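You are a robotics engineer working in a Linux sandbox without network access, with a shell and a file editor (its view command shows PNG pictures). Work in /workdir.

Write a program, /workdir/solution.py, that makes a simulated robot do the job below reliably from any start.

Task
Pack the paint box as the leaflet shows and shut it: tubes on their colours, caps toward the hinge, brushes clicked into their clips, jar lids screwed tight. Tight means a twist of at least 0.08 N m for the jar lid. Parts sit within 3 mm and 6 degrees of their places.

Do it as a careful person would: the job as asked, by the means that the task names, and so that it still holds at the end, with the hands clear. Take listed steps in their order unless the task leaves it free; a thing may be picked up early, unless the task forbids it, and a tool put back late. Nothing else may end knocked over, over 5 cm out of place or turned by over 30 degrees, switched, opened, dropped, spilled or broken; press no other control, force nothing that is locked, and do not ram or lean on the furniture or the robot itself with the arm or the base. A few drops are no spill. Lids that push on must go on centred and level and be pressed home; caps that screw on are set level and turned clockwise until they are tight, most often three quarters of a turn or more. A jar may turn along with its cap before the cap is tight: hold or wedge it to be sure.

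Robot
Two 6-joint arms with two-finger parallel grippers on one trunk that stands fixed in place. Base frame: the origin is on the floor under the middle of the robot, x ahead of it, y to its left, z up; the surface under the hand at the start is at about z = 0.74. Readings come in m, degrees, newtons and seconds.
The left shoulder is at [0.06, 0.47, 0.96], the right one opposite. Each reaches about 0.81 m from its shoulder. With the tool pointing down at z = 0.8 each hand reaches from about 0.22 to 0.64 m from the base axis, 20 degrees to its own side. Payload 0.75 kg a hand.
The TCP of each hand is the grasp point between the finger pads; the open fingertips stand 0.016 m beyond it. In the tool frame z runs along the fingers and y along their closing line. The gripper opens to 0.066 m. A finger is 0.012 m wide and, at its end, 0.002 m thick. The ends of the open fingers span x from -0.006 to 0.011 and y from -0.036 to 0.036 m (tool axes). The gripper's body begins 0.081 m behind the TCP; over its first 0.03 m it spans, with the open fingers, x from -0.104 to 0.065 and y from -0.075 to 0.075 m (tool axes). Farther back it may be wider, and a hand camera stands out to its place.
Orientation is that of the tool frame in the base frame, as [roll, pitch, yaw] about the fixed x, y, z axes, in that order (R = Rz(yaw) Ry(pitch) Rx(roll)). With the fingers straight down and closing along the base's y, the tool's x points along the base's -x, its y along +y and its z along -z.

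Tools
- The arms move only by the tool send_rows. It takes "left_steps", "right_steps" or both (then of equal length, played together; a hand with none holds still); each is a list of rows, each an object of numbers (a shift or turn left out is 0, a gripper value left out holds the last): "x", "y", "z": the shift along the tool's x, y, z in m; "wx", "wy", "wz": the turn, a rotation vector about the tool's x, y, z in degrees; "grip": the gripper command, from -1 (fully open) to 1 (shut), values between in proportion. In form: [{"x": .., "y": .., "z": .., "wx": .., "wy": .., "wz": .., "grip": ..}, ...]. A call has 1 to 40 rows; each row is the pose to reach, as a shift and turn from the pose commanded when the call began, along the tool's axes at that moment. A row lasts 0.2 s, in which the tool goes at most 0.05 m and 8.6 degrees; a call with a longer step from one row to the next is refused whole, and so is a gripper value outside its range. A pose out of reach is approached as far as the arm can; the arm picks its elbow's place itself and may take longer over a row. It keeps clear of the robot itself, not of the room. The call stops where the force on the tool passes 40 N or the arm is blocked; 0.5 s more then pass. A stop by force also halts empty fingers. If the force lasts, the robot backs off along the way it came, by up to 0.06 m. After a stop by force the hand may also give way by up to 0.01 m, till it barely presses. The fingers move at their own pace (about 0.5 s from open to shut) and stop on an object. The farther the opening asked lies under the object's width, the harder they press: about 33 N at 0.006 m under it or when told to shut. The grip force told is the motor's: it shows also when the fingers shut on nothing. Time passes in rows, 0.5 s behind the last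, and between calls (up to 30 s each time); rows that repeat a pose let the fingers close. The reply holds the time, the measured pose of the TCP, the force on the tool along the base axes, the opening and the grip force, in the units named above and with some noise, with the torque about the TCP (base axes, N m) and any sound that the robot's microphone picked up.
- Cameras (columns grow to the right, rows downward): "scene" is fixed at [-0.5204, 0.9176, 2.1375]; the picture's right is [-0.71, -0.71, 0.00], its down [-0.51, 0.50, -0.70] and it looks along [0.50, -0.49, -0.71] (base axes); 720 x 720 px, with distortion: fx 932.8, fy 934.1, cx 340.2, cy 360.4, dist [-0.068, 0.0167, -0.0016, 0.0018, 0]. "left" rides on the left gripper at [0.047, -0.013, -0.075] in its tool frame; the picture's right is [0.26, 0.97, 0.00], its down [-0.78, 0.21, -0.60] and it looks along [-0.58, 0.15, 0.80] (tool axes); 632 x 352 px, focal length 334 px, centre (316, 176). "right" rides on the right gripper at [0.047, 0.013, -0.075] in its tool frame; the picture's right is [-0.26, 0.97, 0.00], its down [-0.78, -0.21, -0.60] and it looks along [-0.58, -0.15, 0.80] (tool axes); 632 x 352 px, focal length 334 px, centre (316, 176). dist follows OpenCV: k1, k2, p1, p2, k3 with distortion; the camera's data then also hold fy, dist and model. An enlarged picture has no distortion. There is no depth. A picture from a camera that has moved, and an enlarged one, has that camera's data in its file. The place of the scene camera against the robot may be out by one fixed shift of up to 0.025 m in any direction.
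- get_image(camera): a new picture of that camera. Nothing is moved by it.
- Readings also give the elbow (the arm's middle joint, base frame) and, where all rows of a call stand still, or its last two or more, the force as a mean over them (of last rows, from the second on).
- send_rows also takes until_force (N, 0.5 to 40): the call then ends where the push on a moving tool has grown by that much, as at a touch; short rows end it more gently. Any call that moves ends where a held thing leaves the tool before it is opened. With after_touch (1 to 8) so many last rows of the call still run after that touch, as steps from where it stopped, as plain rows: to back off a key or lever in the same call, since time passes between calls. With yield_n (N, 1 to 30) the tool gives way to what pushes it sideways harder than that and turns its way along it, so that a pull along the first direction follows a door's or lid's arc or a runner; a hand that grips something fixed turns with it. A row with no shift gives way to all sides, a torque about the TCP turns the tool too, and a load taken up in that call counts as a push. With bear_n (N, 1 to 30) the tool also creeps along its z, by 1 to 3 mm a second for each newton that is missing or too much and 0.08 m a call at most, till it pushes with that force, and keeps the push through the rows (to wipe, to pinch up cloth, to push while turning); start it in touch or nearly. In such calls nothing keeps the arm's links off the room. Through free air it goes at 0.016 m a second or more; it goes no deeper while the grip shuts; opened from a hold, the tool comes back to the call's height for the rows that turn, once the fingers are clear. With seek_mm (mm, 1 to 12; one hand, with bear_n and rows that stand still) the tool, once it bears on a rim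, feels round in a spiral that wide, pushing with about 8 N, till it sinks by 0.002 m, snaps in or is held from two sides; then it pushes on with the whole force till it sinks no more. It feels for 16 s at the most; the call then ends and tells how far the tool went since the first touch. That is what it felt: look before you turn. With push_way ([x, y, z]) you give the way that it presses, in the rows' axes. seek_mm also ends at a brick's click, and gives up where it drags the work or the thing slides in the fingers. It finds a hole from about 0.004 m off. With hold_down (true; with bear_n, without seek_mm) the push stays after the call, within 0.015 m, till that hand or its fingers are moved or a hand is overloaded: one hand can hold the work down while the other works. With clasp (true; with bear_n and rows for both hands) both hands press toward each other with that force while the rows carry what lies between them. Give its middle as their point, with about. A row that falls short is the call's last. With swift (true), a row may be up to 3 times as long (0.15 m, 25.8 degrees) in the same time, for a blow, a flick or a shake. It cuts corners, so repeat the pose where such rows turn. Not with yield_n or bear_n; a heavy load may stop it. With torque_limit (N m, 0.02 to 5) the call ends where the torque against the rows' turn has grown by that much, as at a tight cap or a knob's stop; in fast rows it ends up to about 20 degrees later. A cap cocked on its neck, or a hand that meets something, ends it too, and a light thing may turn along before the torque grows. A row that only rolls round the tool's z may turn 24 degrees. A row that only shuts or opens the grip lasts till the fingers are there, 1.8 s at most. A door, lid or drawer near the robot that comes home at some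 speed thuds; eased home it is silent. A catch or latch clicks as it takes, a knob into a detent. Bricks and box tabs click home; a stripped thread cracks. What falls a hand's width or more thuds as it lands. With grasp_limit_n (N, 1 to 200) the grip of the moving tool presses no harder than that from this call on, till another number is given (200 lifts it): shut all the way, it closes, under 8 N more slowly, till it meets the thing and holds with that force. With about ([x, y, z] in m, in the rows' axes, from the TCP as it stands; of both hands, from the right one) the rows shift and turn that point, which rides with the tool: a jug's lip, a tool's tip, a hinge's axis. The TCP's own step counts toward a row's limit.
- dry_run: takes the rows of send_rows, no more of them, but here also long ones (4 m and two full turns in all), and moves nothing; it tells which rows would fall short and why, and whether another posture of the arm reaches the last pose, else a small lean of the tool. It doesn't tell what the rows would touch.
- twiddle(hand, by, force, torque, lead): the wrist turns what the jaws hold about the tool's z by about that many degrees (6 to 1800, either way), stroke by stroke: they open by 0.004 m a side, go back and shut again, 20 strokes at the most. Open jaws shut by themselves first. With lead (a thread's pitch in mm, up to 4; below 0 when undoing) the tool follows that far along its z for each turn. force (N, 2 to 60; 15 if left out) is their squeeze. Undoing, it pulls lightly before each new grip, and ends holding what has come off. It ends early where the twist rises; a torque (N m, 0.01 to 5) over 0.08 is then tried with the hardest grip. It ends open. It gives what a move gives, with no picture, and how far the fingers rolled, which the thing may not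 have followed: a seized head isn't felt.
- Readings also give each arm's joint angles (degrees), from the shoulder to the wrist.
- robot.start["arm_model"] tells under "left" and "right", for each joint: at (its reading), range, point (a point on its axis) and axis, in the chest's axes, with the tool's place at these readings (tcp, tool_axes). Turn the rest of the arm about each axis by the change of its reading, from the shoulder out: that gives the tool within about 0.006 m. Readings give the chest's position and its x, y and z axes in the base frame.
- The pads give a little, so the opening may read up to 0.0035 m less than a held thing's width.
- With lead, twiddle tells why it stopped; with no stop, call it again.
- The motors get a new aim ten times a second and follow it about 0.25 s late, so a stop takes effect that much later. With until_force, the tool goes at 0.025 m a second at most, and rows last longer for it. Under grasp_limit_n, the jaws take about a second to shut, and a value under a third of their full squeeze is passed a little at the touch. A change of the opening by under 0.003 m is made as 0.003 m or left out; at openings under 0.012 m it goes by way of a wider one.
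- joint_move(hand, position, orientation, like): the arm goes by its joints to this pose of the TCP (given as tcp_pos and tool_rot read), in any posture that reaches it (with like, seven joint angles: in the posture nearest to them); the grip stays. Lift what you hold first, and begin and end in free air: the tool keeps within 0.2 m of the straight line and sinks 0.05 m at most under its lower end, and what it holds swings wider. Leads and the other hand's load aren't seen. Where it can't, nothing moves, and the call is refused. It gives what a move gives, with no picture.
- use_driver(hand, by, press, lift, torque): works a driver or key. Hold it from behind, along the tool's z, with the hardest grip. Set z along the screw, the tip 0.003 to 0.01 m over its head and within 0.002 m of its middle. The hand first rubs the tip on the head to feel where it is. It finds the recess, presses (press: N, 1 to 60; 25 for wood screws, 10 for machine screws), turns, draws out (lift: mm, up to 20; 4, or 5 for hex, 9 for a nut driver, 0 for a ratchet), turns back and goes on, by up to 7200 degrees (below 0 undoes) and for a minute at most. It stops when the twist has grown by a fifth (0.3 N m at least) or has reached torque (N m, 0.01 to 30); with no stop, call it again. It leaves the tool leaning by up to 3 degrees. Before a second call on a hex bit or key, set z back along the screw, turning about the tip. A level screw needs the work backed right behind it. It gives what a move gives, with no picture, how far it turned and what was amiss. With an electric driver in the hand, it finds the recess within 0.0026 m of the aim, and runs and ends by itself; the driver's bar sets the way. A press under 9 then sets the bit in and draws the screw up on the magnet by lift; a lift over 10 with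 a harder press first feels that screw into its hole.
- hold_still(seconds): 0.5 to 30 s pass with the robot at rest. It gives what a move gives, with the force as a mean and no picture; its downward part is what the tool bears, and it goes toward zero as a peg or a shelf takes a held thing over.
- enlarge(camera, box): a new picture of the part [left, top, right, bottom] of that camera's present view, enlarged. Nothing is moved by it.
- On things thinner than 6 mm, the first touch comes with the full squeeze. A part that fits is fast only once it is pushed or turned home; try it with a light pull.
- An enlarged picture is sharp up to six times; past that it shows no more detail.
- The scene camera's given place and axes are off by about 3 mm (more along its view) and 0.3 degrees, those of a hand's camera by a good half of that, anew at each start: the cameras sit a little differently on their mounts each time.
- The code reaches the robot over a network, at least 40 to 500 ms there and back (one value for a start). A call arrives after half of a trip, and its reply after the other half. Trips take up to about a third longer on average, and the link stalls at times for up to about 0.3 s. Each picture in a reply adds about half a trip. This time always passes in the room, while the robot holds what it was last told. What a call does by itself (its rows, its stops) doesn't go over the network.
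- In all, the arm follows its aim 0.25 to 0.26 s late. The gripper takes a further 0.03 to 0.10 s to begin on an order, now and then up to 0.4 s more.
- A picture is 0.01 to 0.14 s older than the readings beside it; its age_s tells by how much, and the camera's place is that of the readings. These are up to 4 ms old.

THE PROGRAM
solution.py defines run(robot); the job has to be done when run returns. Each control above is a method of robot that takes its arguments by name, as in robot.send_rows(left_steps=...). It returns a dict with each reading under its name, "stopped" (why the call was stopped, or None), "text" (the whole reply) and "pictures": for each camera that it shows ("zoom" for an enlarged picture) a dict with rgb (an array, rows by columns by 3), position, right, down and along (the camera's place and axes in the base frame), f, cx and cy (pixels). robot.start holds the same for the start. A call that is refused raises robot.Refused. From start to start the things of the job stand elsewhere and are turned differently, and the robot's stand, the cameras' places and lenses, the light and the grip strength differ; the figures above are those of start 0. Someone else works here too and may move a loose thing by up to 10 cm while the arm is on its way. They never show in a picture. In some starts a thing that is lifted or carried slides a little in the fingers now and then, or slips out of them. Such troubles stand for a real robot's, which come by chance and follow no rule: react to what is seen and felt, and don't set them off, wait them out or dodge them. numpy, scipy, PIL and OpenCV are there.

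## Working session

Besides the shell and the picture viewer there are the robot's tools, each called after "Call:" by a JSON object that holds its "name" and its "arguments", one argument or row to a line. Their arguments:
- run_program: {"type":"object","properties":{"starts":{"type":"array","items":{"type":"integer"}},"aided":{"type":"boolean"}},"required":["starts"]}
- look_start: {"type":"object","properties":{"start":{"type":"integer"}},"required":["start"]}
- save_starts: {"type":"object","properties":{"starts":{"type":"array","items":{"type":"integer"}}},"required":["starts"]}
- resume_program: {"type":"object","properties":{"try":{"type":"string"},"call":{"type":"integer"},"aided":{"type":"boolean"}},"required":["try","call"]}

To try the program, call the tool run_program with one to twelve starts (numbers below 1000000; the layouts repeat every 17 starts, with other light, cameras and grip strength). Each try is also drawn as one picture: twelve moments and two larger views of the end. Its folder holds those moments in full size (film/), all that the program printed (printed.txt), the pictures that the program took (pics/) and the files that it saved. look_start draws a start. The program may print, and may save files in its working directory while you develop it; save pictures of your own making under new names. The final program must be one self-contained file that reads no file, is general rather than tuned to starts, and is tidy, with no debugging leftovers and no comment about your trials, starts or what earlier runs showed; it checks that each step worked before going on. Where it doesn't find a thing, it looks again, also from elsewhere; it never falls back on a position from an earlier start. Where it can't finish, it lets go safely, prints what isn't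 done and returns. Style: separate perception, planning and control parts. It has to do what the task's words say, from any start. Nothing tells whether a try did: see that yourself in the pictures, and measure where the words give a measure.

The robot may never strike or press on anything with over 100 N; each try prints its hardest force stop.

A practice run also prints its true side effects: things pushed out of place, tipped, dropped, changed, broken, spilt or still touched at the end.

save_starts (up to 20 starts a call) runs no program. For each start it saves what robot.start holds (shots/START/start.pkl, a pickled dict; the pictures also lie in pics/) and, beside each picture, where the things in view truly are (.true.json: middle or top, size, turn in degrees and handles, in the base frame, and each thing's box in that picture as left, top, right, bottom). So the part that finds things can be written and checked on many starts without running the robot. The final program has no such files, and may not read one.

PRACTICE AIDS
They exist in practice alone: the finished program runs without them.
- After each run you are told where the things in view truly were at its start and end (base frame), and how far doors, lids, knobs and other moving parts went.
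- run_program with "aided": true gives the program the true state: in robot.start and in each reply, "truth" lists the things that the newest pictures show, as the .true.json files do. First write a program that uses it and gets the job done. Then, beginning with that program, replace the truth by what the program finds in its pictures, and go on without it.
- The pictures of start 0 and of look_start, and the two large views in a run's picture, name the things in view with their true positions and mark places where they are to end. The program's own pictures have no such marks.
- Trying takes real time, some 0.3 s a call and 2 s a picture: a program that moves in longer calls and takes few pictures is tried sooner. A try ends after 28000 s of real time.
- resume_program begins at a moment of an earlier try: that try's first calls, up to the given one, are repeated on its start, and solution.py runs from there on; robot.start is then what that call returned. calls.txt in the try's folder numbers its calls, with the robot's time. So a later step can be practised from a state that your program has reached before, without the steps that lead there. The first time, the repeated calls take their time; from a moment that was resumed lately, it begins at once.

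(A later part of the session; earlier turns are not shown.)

```bash
cd /workdir && ls . src dev runs && wc -l src/*.py && cat src/00_*.py src/10_*.py
```

```text
.:
dev
pics
runs
shots
solution.py
src
start0
tmp

dev:
base.py
dbg.py
e1.py
e2.py
e3.py
e4.py
e5.py
e6.py
ed.py
fingerfit.py
fitbox.py
kfit.py
lagfit.py
lib0.py
meas.py
mk.sh
mont.py
plot.py
plotlay.py
r1.py
t_search.py
util.py
x1.py
x2.py
x3.py
x4.py
x5.py
x_arm.py
x_plan.py

runs:
002_start1
003_start13
004_start1
004_start13
004_start4
004_start8
005_start12
006_start1
007_start13
008_start13
009_start13
010_start12
011_start13
011_start3
011_start9
012_start12
013_start12
014_start12
015_start12
016_start12
017_start12
018_start12
019_start12
019_start6
020_start12
020_start6

src:
00_geometry.py
10_shapes.py
20_vision.py
25_things.py
30_world.py
40_plan.py
50_control.py
60_job.py
  148 src/00_geometry.py
  182 src/10_shapes.py
  273 src/20_vision.py
  112 src/25_things.py
  309 src/30_world.py
  116 src/40_plan.py
  181 src/50_control.py
   85 src/60_job.py
 1406 total
"""Packs the paint box as its leaflet shows and shuts it.

Lengths are in millimetres and angles in degrees; a pose is a 4 x 4 matrix in the base frame.
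The file has five parts: geometry and shapes, perception, planning, control, and the job.
"""
import copy
import itertools
import math
from dataclasses import dataclass

import cv2
import numpy as np
from scipy import ndimage
from scipy.spatial import ConvexHull
from scipy.spatial.transform import Rotation

# ======================================================================================
# Geometry
# ======================================================================================

X, Y, Z = np.eye(3)
DOWN = np.diag([-1.0, 1.0, -1.0])
TABLE = 740.0
SIDES = ("left", "right")


class Trouble(Exception):
    """A step did not work; it may be tried anew after a fresh look."""


def turn(vector):
    """The rotation matrix of a rotation vector."""
    return cv2.Rodrigues(np.radians(np.asarray(vector, float)))[0]


def turn_of(rotation):
    """The rotation vector of a rotation matrix."""
    return Rotation.from_matrix(rotation[:3, :3]).as_rotvec(degrees=True)


def pose(place=(0, 0, 0), rotation=None):
    result = np.eye(4)
    result[:3, 3] = place
    if rotation is not None:
        result[:3, :3] = rotation
    return result


def level_pose(x, y, z, yaw):
    return pose((x, y, z), turn(Z * yaw))


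def yaw_of(frame):
    return math.degrees(math.atan2(frame[1, 0] - frame[0, 1], frame[0, 0] + frame[1, 1]))


def inverse(frame):
    return pose(-frame[:3, :3].T @ frame[:3, 3], frame[:3, :3].T)


def apply(frame, points):
    return np.asarray(points, float) @ frame[:3, :3].T + frame[:3, 3]


def shifted(frame, shift):
    return pose(frame[:3, 3] + shift, frame[:3, :3])


def motion(six):
    """The pose of a shift and a rotation vector."""
    return pose(six[:3], turn(six[3:]))


def six_of(frame):
    return np.r_[frame[:3, 3], turn_of(frame)]


def between(start, end, share):
    return start @ motion(six_of(inverse(start) @ end) * share)


def gap(first, second):
    """Distance and angle between two poses."""
    six = six_of(inverse(first) @ second)
    return norm(six[:3]), norm(six[3:])


def grid(*axes):
    return np.stack(np.meshgrid(*axes, indexing="ij"), -1).reshape(-1, len(axes))


def norm(vectors):
    return np.linalg.norm(vectors, axis=-1)


def unit(vectors):
    return vectors / np.maximum(norm(vectors), 1e-12)[..., None]


def wrap(angle, period=360.0):
    return (angle + period / 2) % period - period / 2


def angle_between(first, second):
    return math.degrees(math.acos(np.clip(unit(first) @ unit(second), -1, 1)))


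SHOULDER = {"left": np.array([60.0, 470.0, 960.0]), "right": np.array([60.0, -470.0, 960.0])}
UPPER_ARM = np.array([60.0, 0.0, 300.0])
FOREARM = 300.0
HAND_LENGTH = 200.0
JOINT_LOW = np.array([-170.0, -60.0, 22.0, -75.0, 14.0, -168.0])
JOINT_HIGH = np.array([170.0, 65.0, 165.0, 75.0, 121.0, 168.0])


def arm_frames(side, joints):
    """Elbow, wrist and tool pose at joints (swing, shoulder, elbow, roll, pitch, spin)."""
    upper = turn(Z * joints[0]) @ turn(Y * joints[1])
    fore = upper @ turn(Y * joints[2])
    hand = fore @ turn(Z * joints[3]) @ turn(Y * joints[4]) @ turn(Z * joints[5])
    elbow = SHOULDER[side] + upper @ UPPER_ARM
    wrist = elbow + fore[:, 2] * FOREARM
    return elbow, wrist, pose(wrist + hand[:, 2] * HAND_LENGTH, hand)


def tool_at(side, joints):
    return arm_frames(side, joints)[2]


def joints_at(side, tool):
    """The elbow-up joints for a tool pose; the arm is stretched if the pose is too far."""
    wrist = tool[:3, 3] - tool[:3, 2] * HAND_LENGTH - SHOULDER[side]
    upper, offset = norm(UPPER_ARM), math.atan2(UPPER_ARM[0], UPPER_ARM[2])
    cosine = (wrist @ wrist - upper ** 2 - FOREARM ** 2) / (2 * upper * FOREARM)
    bend = math.acos(min(1.0, max(-1.0, cosine)))
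    lean = math.atan2(math.hypot(wrist[0], wrist[1]), wrist[2])
    lean -= math.atan2(FOREARM * math.sin(bend), upper + FOREARM * math.cos(bend))
    arm = np.degrees([math.atan2(wrist[1], wrist[0]), lean - offset, bend + offset])
    hand = (turn(Z * arm[0]) @ turn(Y * (arm[1] + arm[2]))).T @ tool[:3, :3]
    return np.r_[arm, np.degrees([math.atan2(hand[1, 2], hand[0, 2]),
                                  math.acos(min(1.0, max(-1.0, hand[2, 2]))),
                                  math.atan2(hand[2, 1], -hand[2, 0])])]


def joint_room(joints):
    """Degrees left to the nearest limit of the working range; negative outside it."""
    return min((joints - JOINT_LOW).min(), (JOINT_HIGH - joints).min())


# ======================================================================================
# Shapes. The box's own frame lies under its middle: x toward the jars, y toward the hinge.
# A part's own frame lies in its middle; a tube's cap is at +y, a brush's bristles are at +x.
# ======================================================================================

COLOURS = {
    "table": (99, 121, 147), "wood": (200, 168, 126), "floor": (155, 127, 94), "brass": (145, 102, 32),
    "brown": (85, 58, 42), "white": (190, 190, 188), "yellow": (198, 165, 42), "orange": (192, 105, 46),
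    "red": (160, 52, 46), "purple": (99, 61, 142), "blue": (53, 76, 165), "green": (49, 113, 75),
    "black": (46, 46, 48), "metal": (155, 154, 154), "amber": (165, 101, 42), "cream": (231, 213, 147),
    "teal": (48, 104, 118), "bristle": (203, 180, 140), "print": (190, 190, 190)}
TUBE_COLOURS = ("white", "yellow", "orange", "red", "purple", "blue", "green")
BRUSH_RADIUS = {"red": 3.5, "blue": 4.5, "black": 5.5}
SLOT_X = -125.0 + 33.0 * np.arange(7)
CLIP_X = (-67.0, 13.0)
CLIP_Y = 26.1 + 27.0 * np.arange(3)
POCKETS = ((117.0, -67.0, 17.6), (117.0, -14.0, 17.6), (117.0, 55.0, 25.6))
BOX_HALF = (148.0, 110.5)
FLOOR, RIM, POCKET_TOP = 8.0, 36.0, 19.0
HINGE = np.array([0.0, 111.3, RIM])
COVER_OPEN = 105.0
PAD = np.array([3.2, 0.0, 16.0])
WIDE = 66.0


@dataclass(eq=False)
class Piece:
    """A convex piece of a thing, of one colour."""
    corners: np.ndarray
    colour: str


class Shape:
    """Convex pieces with their faces and edges."""

    def __init__(self, pieces):
        self.pieces = pieces
        planes, self.first_plane, edges = [], [], []
        for piece in pieces:
            hull = ConvexHull(piece.corners)
            self.first_plane.append(sum(map(len, planes)))
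            planes.append(np.unique(hull.equations.round(5), axis=0))
            for face, neighbours in enumerate(hull.neighbors):
                for corner, other in enumerate(neighbours):
                    normals = hull.equations[[face, other], :3]
                    if other > face and normals[0] @ normals[1] < 0.99999:
                        edges.append(np.r_[piece.corners[np.delete(hull.simplices[face], corner)], normals])
        self.planes, self.edges = np.concatenate(planes).astype(np.float32), np.array(edges)
        self.piece_of_plane = np.repeat(np.arange(len(pieces)), [len(faces) for faces in planes])
        self.colours = np.array([list(COLOURS).index(piece.colour) for piece in pieces])
        self.corners = np.concatenate([piece.corners for piece in pieces])
        self.half = np.abs(self.corners).max(0)
        self.radius = norm(self.corners).max()
        self.bounds = np.array([(piece.corners.min(0), piece.corners.max(0)) for piece in pieces])

    def cast(self, eye, rays):
        """How far each ray goes till it meets the shape, with the colour and the normal there."""
        slope = rays.astype(np.float32) @ self.planes[:, :3].T + np.float32(1e-12)
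        far = -(self.planes[:, :3] @ eye.astype(np.float32) + self.planes[:, 3]) / slope
        entries = np.where(slope < 0, far, -np.inf)
        enter = np.maximum.reduceat(entries, self.first_plane, axis=1)
        leave = np.minimum.reduceat(np.where(slope > 0, far, np.inf), self.first_plane, axis=1)
        enter[(enter > leave) | (enter < 0)] = np.inf
        piece = enter.argmin(1)
        plane = np.where(self.piece_of_plane == piece[:, None], entries, -np.inf).argmax(1)
        return enter.min(1), self.colours[piece], self.planes[plane, :3]


def block(xs, ys, zs, colour):
    return Piece(np.array(list(itertools.product(xs, ys, zs)), float), colour)


def rounded_block(half_x, half_y, zs, bevels, colour):
    """A block with bevelled upright edges and a bevel below and above."""
    corners = []
    for z, way, bevel in zip(zs, (1, -1), bevels):
        for sx, sy in itertools.product((-1, 1), (-1, 1)):
            corners += [(sx * half_x, sy * (half_y - 1.6), z + way * bevel),
                        (sx * (half_x - 1.6), sy * half_y, z + way * bevel),
                        (sx * (half_x - 1.6), sy * (half_y - 1.6), z)]
    return Piece(np.array(corners), colour)


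def round_piece(axis, sections, colour, count=20):
    """A piece through elliptic sections (place along the axis, half width, half height)."""
    angles = np.arange(count) * 2 * np.pi / count
    rings = [np.insert(np.c_[width * np.cos(angles), height * np.sin(angles)], axis, at, axis=1)
             for at, width, height in sections]
    return Piece(np.concatenate(rings), colour)


def walls(x, y, half_x, half_y, thickness, zs):
    """Four walls round an opening."""
    outer_x, outer_y = half_x + thickness, half_y + thickness
    return [wall for s in (-1, 1) for wall in (
        block((x + s * half_x, x + s * outer_x), (y - outer_y, y + outer_y), zs, "wood"),
        block((x - outer_x, x + outer_x), (y + s * half_y, y + s * outer_y), zs, "wood"))]


def tube_shape(colour):
    return Shape([block((-13.3, 13.3), (-49, -44), (-0.8, 0.8), "metal"),
                  round_piece(1, ((-44, 13.3, 1.0), (-38.7, 12.6, 2.5)), "white"),
                  round_piece(1, ((-38.7, 12.6, 2.5), (-10, 9.8, 8.4)), colour),
                  round_piece(1, ((-10, 9.8, 8.4), (-1.3, 9.5, 9.5)), "white"),
                  round_piece(1, ((-1.3, 9.5, 9.5), (30, 9.5, 9.5)), colour),
                  round_piece(1, ((30, 9.5, 9.5), (35, 4.5, 4.5)), "metal"),
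                  round_piece(1, ((36.5, 7, 7), (49, 6, 6)), colour),
                  block((-4.5, 4.5), (6, 28.5), (8, 9.6), "print")])


def brush_shape(colour):
    r = BRUSH_RADIUS[colour]
    return Shape([round_piece(0, ((-105, 0.55 * r, 0.55 * r), (-52.5, r, r), (52.5, r, r)), colour, 16),
                  round_piece(0, ((52.5, r, r), (83, 0.9 * r, 0.9 * r)), "metal", 16),
                  round_piece(0, ((83, 0.85 * r, 0.85 * r), (105, 0.55 * r, 0.55 * r)), "bristle", 16)])


def cover_at(angle):
    """The pose of the box's lid in the box's frame."""
    return pose(HINGE, turn(-X * angle)) @ pose(-HINGE)


def moved_pieces(frame, pieces):
    return [Piece(apply(frame, piece.corners), piece.colour) for piece in pieces]


JAR = Shape([rounded_block(17, 17, (-18, 8), (1.6, 1.6), "amber"),
             round_piece(2, ((8, 14.2, 14.2), (18, 14.2, 14.2)), "amber", 32),
             round_piece(2, ((17, 11.3, 11.3), (18.1, 11.3, 11.3)), "cream", 32),
             block((-17.1, 17.1), (-13, 13), (-12, 3), "print"), block((-13, 13), (-17.1, 17.1), (-12, 3), "print")])
TIN = Shape([rounded_block(16.7, 24.7, (-19, 11), (1.6, 0), "teal"), rounded_block(17, 25, (11, 19), (0, 1.6), "metal"),
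             block((-9.6, 9.6), (-19, 19), (18, 19.1), "print")])
LID = Shape([round_piece(2, ((-5, 17, 17), (5, 17, 17)), "black", 32)])
REST = Shape([block((x - 6.5, x + 6.5), (-57, 57), (0, 12), "white") for x in (-42, 42)]
             + [block((x - 5.5, x + 5.5), (y - 5.5, y + 5.5), (12, 20), "white")
                for x in (-42, 42) for y in (-50, -16.7, 16.7, 50)] + [block((-36, 36), (-10, 10), (0, 4), "white")])
BOX_SOLID = (walls(0, 0, 140, 102.5, 8, (0, RIM))
             + [block((-140, 140), (-102.5, 102.5), (0, FLOOR), "floor"),
                block((-140, 89), (1.25, 6.25), (FLOOR, 22), "wood")]
             + [block((x + 15, x + 18), (-102.5, 1.25), (FLOOR, 17), "wood") for x in SLOT_X]
             + [wall for x, y, half in POCKETS for wall in walls(x, y, 17.6, half, 3, (FLOOR, POCKET_TOP))]
             + [block((x - 4, x + 4), (y - r - 2.3, y + r + 2.3), (FLOOR, 23 + r), "brass")
                for x in CLIP_X for y, r in zip(CLIP_Y, BRUSH_RADIUS.values())]
             + [block((-48, 48), (-132, -110.5), (14, 24), "brown")])
BOX = Shape(BOX_SOLID
            + [block((x - 10, x + 10), (-84.9, -19.9), (FLOOR, 8.35), c) for x, c in zip(SLOT_X, TUBE_COLOURS)]
            + [block((x - 11, x + 11), (1.25, 6.25), (22, 22.4), c) for x, c in zip(SLOT_X, TUBE_COLOURS)]
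            + [block((-53, -1), (y - 5, y + 5), (FLOOR, 8.35), c) for y, c in zip(CLIP_Y, BRUSH_RADIUS)])
COVER = Shape(walls(0, 0, 140, 102.5, 8, (RIM, 56))
              + [block((-148, 148), (-110.5, 110.5), (54, 60), "wood"),
                 block((-14, 14), (-122, -110.5), (44, 56), "brass")])
OPEN_BOX = Shape(BOX.pieces + moved_pieces(cover_at(COVER_OPEN), COVER.pieces))
SHUT_BOX = Shape(BOX_SOLID[:4] + BOX_SOLID[-1:] + COVER.pieces)

# The straight outlines of a finger (outer edge, inner edge, tip) and the body behind them;
# y counts outward from the pad.
FINGER_LINES = np.array([[(8.44, 1.97, 16), (18.99, 24.38, -36)], [(-1.51, -0.05, 16), (-21.22, 5.32, -40)],
                         [(8.44, -0.04, 16.14), (-1.51, -0.04, 16.14)]])
FINGER_ROOT = np.array([(x, y, z) for y in (6, 38) for x, z in ((18, -38), (24, -42), (27, -50), (28, -66), (-34, -66))]
                       + [(-21, 6, -38), (-21, 24, -38)], float)


def hand_balls(opening):
    """Balls (x, y, z, radius) that cover the hand, with a margin that grows away from the tips."""
    balls = []
    for up in (0, 3, 6, 10, 14, 19, 25, 32, 40, 48, 56, 68, 80):
        xs = np.linspace(-1.5 - 0.352 * up, np.interp(up, (0, 52, 64), (8.4, 19, 30)), 3)
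        for spread in (0.095 * up, np.interp(up, (0, 52, 62), (2, 24.4, 38))):
            balls += [(x, s * (opening / 2 + spread), PAD[2] - up, 0.05 * up) for x in xs for s in (-1, 1)]
    balls += [(x, y, -89, 22) for x in (-20, 16) for y in (-61, -41, -20, 0, 20, 41, 61)]
    balls += [(50, y, -83, 22) for y in (-20, 0, 20)]
    balls += [(x, y, z, 24) for x in (-98, -76) for y in (-9, 9) for z in (-116, -130)]
    balls += [(-45, 0, -135, 28), (0, 0, -120, 40), (0, 0, -160, 40), (0, 0, -200, 40)]
    return np.array(balls, float)


def arm_balls(side, joints, hand):
    """The hand's balls and those of the forearm, in the base frame."""
    elbow, wrist, tool = arm_frames(side, joints)
    forearm = np.c_[wrist + np.outer(np.linspace(0.1, 1, 8), elbow - wrist), np.full(8, 40.0)]
    return np.r_[np.c_[apply(tool, hand[:, :3]), hand[:, 3]], forearm]
```

```bash
cd /workdir && cat src/20_*.py src/25_*.py
```

```text
# ======================================================================================
# Perception: pictures, and fitting shapes to them
# ======================================================================================

PALETTE = np.array(list(COLOURS.values()), float)
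COLOUR = {name: index for index, name in enumerate(COLOURS)}
TABLE_AREA = ((215.0, 730.0), (-620.0, 620.0))
MOUNT = {side: pose((47.1, -12.4 * s, -75.2), turn(Z * (90 - 14.84 * s)) @ turn(X * -36.62))
         for side, s in zip(SIDES, (1, -1))}


def tint_of(rgb):
    """Two numbers for the hue and strength of a colour, and one for its brightness."""
    return np.log(rgb + 14.0) @ np.array([[0.707, 0.408, 0.333], [-0.707, 0.408, 0.333], [0, -0.816, 0.333]], rgb.dtype)


def cast_into(eye, rays, bodies):
    """Depth, colour, normal and body (-1: the table) that each ray meets first; bodies are (shape, pose)."""
    depth = np.minimum((TABLE - eye[2]) / np.minimum(rays[:, 2], -1e-6), 1e5)
    colour, body, normal = np.full(len(rays), COLOUR["table"]), np.full(len(rays), -1), np.tile(Z, (len(rays), 1))
    for index, (shape, frame) in enumerate(bodies):
        near = np.flatnonzero(norm(np.cross(rays, frame[:3, 3] - eye)) < shape.radius)
        if len(near):
            far, paint, facing = shape.cast(apply(inverse(frame), eye), rays[near] @ frame[:3, :3])
            hit = far < depth[near]
            depth[near[hit]], colour[near[hit]], body[near[hit]] = far[hit], paint[hit], index
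            normal[near[hit]] = facing[hit] @ frame[:3, :3].T
    return depth, colour, normal, body


def shaded(colour, normal):
    return PALETTE[colour] * (0.66 + 0.34 * np.clip(normal[:, 2:], 0, 1))


class View:
    """A picture with its camera's pose and a mask of the pixels that the robot doesn't hide."""

    def __init__(self, picture, camera):
        self.rgb = np.asarray(picture["rgb"], np.float32)
        self.camera, self.focal = camera, float(picture["f"])
        self.centre = np.array([picture["cx"], picture["cy"]], float) - 0.5
        self.size = np.array(self.rgb.shape[1::-1])
        self.free = np.zeros(self.rgb.shape[:2], np.uint8)
        self.free[3:-3, 3:-3] = 1
        self.gain, self.odds = np.ones(3, np.float32), None
        self.side = self.tool = self.box = None

    @property
    def eye(self):
        return self.camera[:3, 3]

    def project(self, points):
        local = (points - self.eye) @ self.camera[:3, :3]
        return local[..., :2] / np.maximum(local[..., 2:], 3.0) * self.focal + self.centre

    def rays(self, pixels):
        return unit(np.c_[(pixels - self.centre) / self.focal, np.ones(len(pixels))] @ self.camera[:3, :3].T)

    def on_level(self, pixels, height):
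        rays = self.rays(pixels)
        return self.eye + rays * ((height - self.eye[2]) / np.minimum(rays[:, 2:], -1e-3))

    def index(self, pixels):
        """Row and column of each pixel; those outside land on the masked border."""
        whole = np.clip(pixels + 0.5, 0, self.size - 1).astype(np.intp)
        return whole[..., 1], whole[..., 0]

    def shows(self, points):
        return self.free[self.index(self.project(points))] > 0

    def hide_fingers(self, tool, opening):
        for points, s in itertools.product((FINGER_LINES.reshape(-1, 3), FINGER_ROOT), (1, -1)):
            if points is not FINGER_ROOT:
                points = np.r_[points, [(19, 5, -36), (-21, 24, -40)]]
            pixels = self.project(apply(tool, (points + Y * opening / 2) * (1, s, 1)))
            outline = cv2.convexHull(pixels.astype(np.int32))
            cv2.fillConvexPoly(self.free, outline, 0)
            cv2.polylines(self.free, [outline], True, 0, 7)

    def hide_balls(self, balls):
        depth = (balls[:, :3] - self.eye) @ self.camera[:3, 2]
        for pixel, radius, far in zip(self.project(balls[:, :3]), balls[:, 3], depth):
            if far > 60:
                cv2.circle(self.free, tuple(map(int, pixel)), int((radius + 12) * self.focal / far), 0, -1)

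    def balance(self, bodies):
        """Takes out exposure and colour cast by the table and the wood in view."""
        pixels = grid(*(np.linspace(8, size - 8, 26) for size in self.size))
        pixels = pixels[self.free[self.index(pixels)] > 0]
        rays = self.rays(pixels)
        depth, colour, normal, _ = cast_into(self.eye, rays, bodies)
        known = on_table(self.eye + rays * depth[:, None]) & (colour <= COLOUR["floor"])
        if known.sum() >= 12:
            ratios = np.log(shaded(colour, normal) / (self.rgb[self.index(pixels)] + 1))[known]
            brightness = ratios.mean(1, keepdims=True)
            cast = np.clip(np.median(ratios - brightness, axis=0), -0.25, 0.25)
            self.gain = np.exp(np.median(brightness) + cast).astype(np.float32)

    def likeness(self):
        """For each pixel and colour of the palette, how well they agree (0 to 1)."""
        if self.odds is None:
            tints = tint_of(cv2.GaussianBlur(self.rgb, (0, 0), 0.8) * self.gain)
            misfit = np.empty((len(PALETTE),) + self.free.shape, np.float32)
            for index, tint in enumerate(tint_of(PALETTE)):
                strength = norm(tint[:2])
                hue = unit(tint[:2] + 1e-6)
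                axes = np.array([[*hue, 0], [-hue[1], hue[0], 0], [0, 0, 1]])
                spread = (0.08 + 0.17 * strength, 0.07 + 0.08 * strength, 0.45)
                misfit[index] = (((tints - tint.astype(np.float32)) @ (axes.T / spread).astype(np.float32)) ** 2).sum(2)
            self.odds = np.exp(-0.25 * (misfit - np.minimum(misfit.min(0), 8)))
        return self.odds


def on_table(points):
    return np.all([(low < points[..., k]) & (points[..., k] < high) for k, (low, high) in enumerate(TABLE_AREA)], axis=0)


@dataclass
class Outline:
    """Points on the edges of a shape that should show, in its own frame, and what to expect across them."""
    points: np.ndarray
    across: np.ndarray
    contrast: np.ndarray


def outline_of(view, shape, frame, others):
    start, end, first, second = shape.edges.transpose(1, 0, 2)
    sight = apply(inverse(frame), view.eye) - start
    front, back = (sight * first).sum(1) > 0, (sight * second).sum(1) > 0
    useful = (front != back) | (front & ((first * second).sum(1) < 0.5))
    start, end = start[useful], end[useful]
    marks = np.r_[0, np.cumsum(norm(end - start))]
    spacing = max(4 * norm(frame[:3, 3] - view.eye) / view.focal, marks[-1] / 5000)
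    along = np.arange(spacing / 2, marks[-1], spacing)
    edge = np.searchsorted(marks, along) - 1
    tangent = unit(end - start)[edge]
    points = start[edge] + tangent * (along - marks[edge])[:, None]
    shown = np.flatnonzero(view.shows(apply(frame, points)))
    shown = shown[::len(shown) // 1500 + 1]
    points, tangent = points[shown], tangent[shown]

    bodies = [(shape, frame)] + others
    sight = apply(frame, points) - view.eye
    pixels = view.project(apply(frame, points))
    run = view.project(apply(frame, points + 0.1 * tangent)) - pixels
    across = unit(run[:, ::-1] * (-1, 1))
    seen = cast_into(view.eye, unit(sight), bodies)[0] > norm(sight) - 1.0
    points, pixels, across = points[seen], pixels[seen], across[seen]
    sides = [cast_into(view.eye, view.rays(pixels + s * 1.2 * across), bodies) for s in (-1, 1)]
    before, after = (shaded(colour, normal) for _, colour, normal, _ in sides)
    contrast, grey = after - before, unit(after + before)
    good = (norm(contrast) > 48) & ((sides[0][3] == 0) | (sides[1][3] == 0))
    for _, colour, _, _ in sides:
        good &= ~np.isin(colour, (COLOUR["print"], COLOUR["brass"], COLOUR["brown"]))
    contrast = unit(contrast - 0.65 * grey * (contrast * grey).sum(1, keepdims=True))
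    return Outline(points[good], across[good], contrast[good])


def edge_profiles(view, pixels, across, contrast, reach):
    """The strength of the expected edge at each half pixel across it; the robot's pixels count as none."""
    offsets = np.arange(-reach - 1.5, reach + 1.6, 0.5)
    line = pixels[:, None] + across[:, None] * offsets[:, None]
    side = (across[:, ::-1] * (-1, 1))[:, None]
    colours = sum(cv2.remap(view.rgb, (line + s * side).astype(np.float32), None, cv2.INTER_LINEAR,
                            borderMode=cv2.BORDER_REPLICATE) for s in (-1.2, 0, 1.2)) * view.gain / 3
    slope = 2 * ndimage.gaussian_filter1d(colours, 1.6, axis=1, order=1, mode="nearest")
    matching = (slope * contrast[:, None]).sum(2)
    matching *= np.clip(matching / (norm(slope) + 1e-6) / 0.45, 0, 1)
    return offsets, matching * view.free[view.index(line)]


def strongest(offsets, profiles, reach):
    """Where each profile has its best peak, near ones preferred, and how strong that is."""
    inner = profiles[:, 1:-1]
    peaks = (inner >= profiles[:, :-2]) & (inner > profiles[:, 2:])
    worth = np.sqrt(np.maximum(inner, 0)) * peaks * np.exp(-0.5 * (offsets[1:-1] / reach) ** 2)
    rows, best = np.arange(len(profiles)), worth.argmax(1) + 1
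    before, peak, after = (profiles[rows, best + step] for step in (-1, 0, 1))
    finer = 0.25 * (before - after) / np.minimum(before - 2 * peak + after, -1e-6)
    return offsets[best] + np.clip(finer, -0.3, 0.3), peak * (worth.max(1) > 0)


def edge_rates(view, frame, points, across):
    """How many pixels each edge point goes across its edge for a unit of each of the six motions."""
    local = apply(inverse(view.camera) @ frame, points)
    push = np.c_[across, -(across * local[:, :2]).sum(1) / local[:, 2]] * view.focal / local[:, 2:]
    push = push @ view.camera[:3, :3].T @ frame[:3, :3]
    return np.c_[push, np.radians(np.cross(points, push))]


@dataclass
class Fit:
    """A pose found in a picture, the share and number of edge points that support it, and its covariance."""
    pose: np.ndarray
    support: float = 0.0
    count: int = 0
    spread: np.ndarray = None


def best_shift(view, frame, outline, slack):
    """The shift along x and y and the turn about z, within the slack, that best lines the edges up."""
    rates = edge_rates(view, frame, outline.points, outline.across)[:, [0, 1, 5]]
    typical = np.percentile(np.abs(rates), 90, axis=0) + 1e-6
    tries = grid(*(np.linspace(-far, far, 2 * int(min(far * rate / 1.5, most)) + 1) * (far * rate >= 1.5)
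                   for far, rate, most in zip(slack, typical, (12, 12, 5))))
    pick = slice(None, None, len(rates) // 300 + 1)
    moves = tries @ rates[pick].T
    reach = min(math.ceil(np.abs(moves).max()), 70)
    pixels = view.project(apply(frame, outline.points[pick]))
    offsets, profiles = edge_profiles(view, pixels, outline.across[pick], outline.contrast[pick], reach)
    worth = ndimage.gaussian_filter1d(ndimage.maximum_filter1d(np.tanh(profiles / 12), 3, axis=1), 2, axis=1)
    columns = np.clip(np.round((moves - offsets[0]) * 2).astype(int), 0, len(offsets) - 1)
    scores = worth[np.arange(len(worth)), columns].mean(1) - 0.02 * ((tries / (np.array(slack) + 1e-6)) ** 2).sum(1)
    x, y, yaw = tries[scores.argmax()]
    return frame @ level_pose(x, y, 0, yaw)


def spread_of(sigmas, axes=np.eye(3)):
    """The covariance of shifts along and turns about the given axes."""
    both = np.kron(np.eye(2), axes)
    return both @ np.diag(np.square(sigmas)) @ both.T


def fit_edges(view, shape, guess, spread, others=(), slack=None):
    """Fits a shape's edges. The spread is the covariance of the guess, in the shape's own axes."""
    frame, others, prior = guess, list(others), np.linalg.inv(spread)
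    outline = outline_of(view, shape, frame, others)
    if slack is not None and len(outline.points) >= 8:
        frame = best_shift(view, frame, outline, slack)
    for reach, afresh in ((7, slack is not None), (4, False), (3, True), (2, False)):
        if afresh:
            outline = outline_of(view, shape, frame, others)
        if len(outline.points) < 8:
            return Fit(guess)
        pixels = view.project(apply(frame, outline.points))
        offsets, strength = strongest(*edge_profiles(view, pixels, outline.across, outline.contrast, reach), reach)
        found = pixels + outline.across * offsets[:, None]
        trust = np.clip((strength - 2) / 6, 0, 1) * min(1.0, 150 / len(pixels)) / 1.5
        for _ in range(4):
            miss = ((found - view.project(apply(frame, outline.points))) * outline.across).sum(1)
            rates = edge_rates(view, frame, outline.points, outline.across)
            weighted = rates.T * trust / (1 + (miss / (0.35 * reach)) ** 2)
            weight = weighted @ rates
            frame = frame @ motion(np.linalg.solve(weight + prior, weighted @ miss - prior @ six_of(inverse(guess) @ frame)))
    return Fit(frame, float(np.mean((np.abs(miss) < 1.6) & (strength > 3))), len(miss), np.linalg.inv(weight + prior))


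def fit_mount(picture, side, opening):
    """The pose of a hand's camera in the tool frame, from the outlines of its fingers, and the share that agree."""
    view = View(picture, MOUNT[side])
    points, ways = [], []
    for s, ((start, end), span) in itertools.product((1, -1), zip(FINGER_LINES, ((0.06, 0.42), (0.05, 0.7), (0.25, 0.75)))):
        shares = np.linspace(*span, 20 if span[0] < 0.2 else 8)[:, None]
        points.append((start + shares * (end - start) + Y * opening / 2) * (1, s, 1))
        run = np.diff(view.project(points[-1][[0, -1]]), axis=0)[0]
        way = unit(run[::-1] * (-1, 1))
        inside = view.project(np.array([0, s * (opening / 2 + 7), -8]))
        ways.append(np.tile(way * np.sign(way @ (view.project(points[-1][0]) - inside)), (len(shares), 1)))
    points, ways, frame = np.concatenate(points), np.concatenate(ways), np.eye(4)
    view.rgb = np.minimum(view.rgb, 130)
    for reach in (24, 16, 9, 5, 3):
        pixels = view.project(apply(frame, points))
        offsets, profiles = edge_profiles(view, pixels, ways, np.full((len(points), 3), 0.577), reach)
        behind = view.rgb[view.index(pixels[:, None] + ways[:, None] * (offsets[:, None] - 4))].mean(2)
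        offsets, strength = strongest(offsets, profiles * (behind < 85), reach)
        found = pixels + ways * offsets[:, None]
        for _ in range(5):
            miss = ((found - view.project(apply(frame, points))) * ways).sum(1)
            rates = edge_rates(view, frame, points, ways)[:, :3]
            weighted = rates.T * (strength > 4) / (1 + (miss / (0.2 * reach)) ** 2)
            frame = shifted(frame, np.linalg.solve(weighted @ rates + 0.3 * np.eye(3), weighted @ miss - 0.3 * frame[:3, 3]))
    return inverse(frame) @ MOUNT[side], float(np.mean((np.abs(miss) < 0.8) & (strength > 4)))


@dataclass(eq=False)
class Thing:
    """Something on the table. Its pose is None till it is found; doubt is how far off that pose may be."""
    kind: str
    colour: str
    shape: Shape
    height: float
    period: float
    steps: tuple
    pose: np.ndarray = None
    doubt: float = math.inf
    seat: np.ndarray = None
    in_box: np.ndarray = None
    packed: bool = False

    def __str__(self):
        return f"{self.colour} {self.kind}" if self.kind in ("tube", "brush") else self.kind


def new_thing(kind, colour=None):
    """A thing with the height of its middle over what it lies on, its symmetry and its search steps."""
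    if kind == "tube":
        return Thing(kind, colour, tube_shape(colour), 9.3, 360, (3.5, 5, 10))
    if kind == "brush":
        return Thing(kind, colour, brush_shape(colour), 12 + BRUSH_RADIUS[colour], 360, (7, 2.5, 3))
    return Thing(kind, *{"jar": ("amber", JAR, 18, 90, (4, 4, 15)), "tin": ("teal", TIN, 19, 180, (4, 4, 15)),
                         "lid": ("black", LID, 5, 1, (3, 3, 1)), "rest": ("white", REST, 0, 180, (5, 5, 6)),
                         "box": ("wood", OPEN_BOX, 0, 360, (12, 12, 8))}[kind])


SCATTER = (np.arange(1, 601)[:, None] * np.array([0.8191725, 0.6710436, 0.5497005])) % 1


def colour_scores(view, thing, frame, shifts, others):
    """How well the picture's colours fit the thing at each shift, and what share of it shows there."""
    shape = thing.shape
    low, high = shape.corners.min(0), shape.corners.max(0)
    rim = np.array([1, 1, 0]) * max(6.0, 0.25 * shape.half[:2].min())
    aims = apply(frame, low - rim + SCATTER[:600 if shape.radius > 80 else 260] * (high - low + 2 * rim))
    rays = unit(aims - view.eye)
    depth, colour, _, body = cast_into(view.eye, rays, [(shape, frame)])
    points = np.where(body[:, None] == 0, view.eye + rays * depth[:, None], aims)
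    inside = body == 0
    whole = inside.sum()
    keep = (colour != COLOUR["print"]) & (cast_into(view.eye, rays, others)[0] > norm(points - view.eye) - 4)
    whole -= (colour == COLOUR["print"]).sum()
    points, colour, inside = points[keep], colour[keep], inside[keep]
    rows, columns = view.index(view.project(points.astype(np.float32) + shifts[:, None]))
    free = view.free[rows, columns]
    odds = view.likeness()[np.where(inside, colour, COLOUR[thing.colour]), rows, columns] * free
    weights = inside / np.sqrt(np.bincount(colour, minlength=len(COLOURS))[colour] + 4.0)
    within = odds @ weights / (free @ weights + 0.06 * weights.sum() + 1e-6)
    around = (odds @ (1.0 * ~inside) + 1) / (free @ (1.0 * ~inside) + 4)
    return within * (1 - 0.85 * around), free @ (1.0 * inside) / max(whole, 1)


def match_colours(view, thing, frame, reach, others=(), finer=1.0):
    """The best pose within reach (x, y, turn) of the frame by colours alone, with its score."""
    best = (0.0, frame)
    axes = [np.arange(-(far // step), far // step + 1) * step for far, step in zip(reach, np.array(thing.steps) * finer)]
    for yaw in axes[2][np.abs(axes[2]) <= thing.period / 2]:
        turned = frame @ level_pose(0, 0, 0, yaw)
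        shifts = (grid(*axes[:2]) @ turned[:3, :2].T).astype(np.float32)
        scores, shares = colour_scores(view, thing, turned, shifts, list(others))
        scores = scores * np.clip(0.3 + 1.2 * shares, 0, 1)
        if scores.max() > best[0]:
            best = (float(scores.max()), shifted(turned, shifts[scores.argmax()]))
    return best


CELL = 4.0
CELLS = grid(np.arange(196, 840, CELL), np.arange(-720, 720, CELL)).reshape(161, 360, 2)


def at_level(places, height):
    return np.concatenate([places, np.full(places.shape[:-1] + (1,), height)], axis=-1)


def seeds_for(view, thing, cells, level, count):
    """Up to so many places among the given cells that show the thing's colour best."""
    rows, columns = view.index(view.project(at_level(CELLS, level + 10 * (thing.kind == "rest"))))
    odds = view.likeness()[COLOUR[thing.colour], rows, columns] * view.free[rows, columns]
    blur = {"rest": 16, "brush": 4}.get(thing.kind, 8) / CELL
    worth = ndimage.gaussian_filter(odds * cells, blur, mode="constant")
    worth -= 0.8 * ndimage.gaussian_filter(odds, 4 * blur, mode="nearest")
    seeds = []
    while len(seeds) < count and worth.max() > 0.07:
        seeds.append(CELLS[np.unravel_index(worth.argmax(), worth.shape)])
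        worth[norm(CELLS - seeds[-1]) < min(60, thing.shape.radius * 1.2)] = 0
    return seeds


def search(view, thing, cells, level, others=(), count=3):
    """Likely poses of the thing with its middle at that level, the best first, with their scores."""
    found = []
    reach = np.maximum(thing.shape.half[:2] * 0.85, thing.steps[:2])
    for seed in seeds_for(view, thing, cells, level, count):
        score, frame = match_colours(view, thing, level_pose(*seed, level, 0), (*reach, 180), others)
        if score > 0.12:
            found.append(match_colours(view, thing, frame, 1.01 * np.array(thing.steps), others, 1 / 3))
    return sorted(found, key=lambda entry: -entry[0])


def footprint_distance(shape, frame, places):
    """How far places (x, y) lie outside the rectangle under a shape; negative inside."""
    corners = shape.corners @ (turn(-Z * yaw_of(frame)) @ frame[:3, :3]).T
    low, high = corners.min(0)[:2], corners.max(0)[:2]
    local = (places - frame[:2, 3]) @ turn(Z * yaw_of(frame))[:2, :2]
    beyond = np.maximum(low - local, local - high)
    return norm(np.maximum(beyond, 0)) + np.minimum(beyond.max(-1), 0)
```

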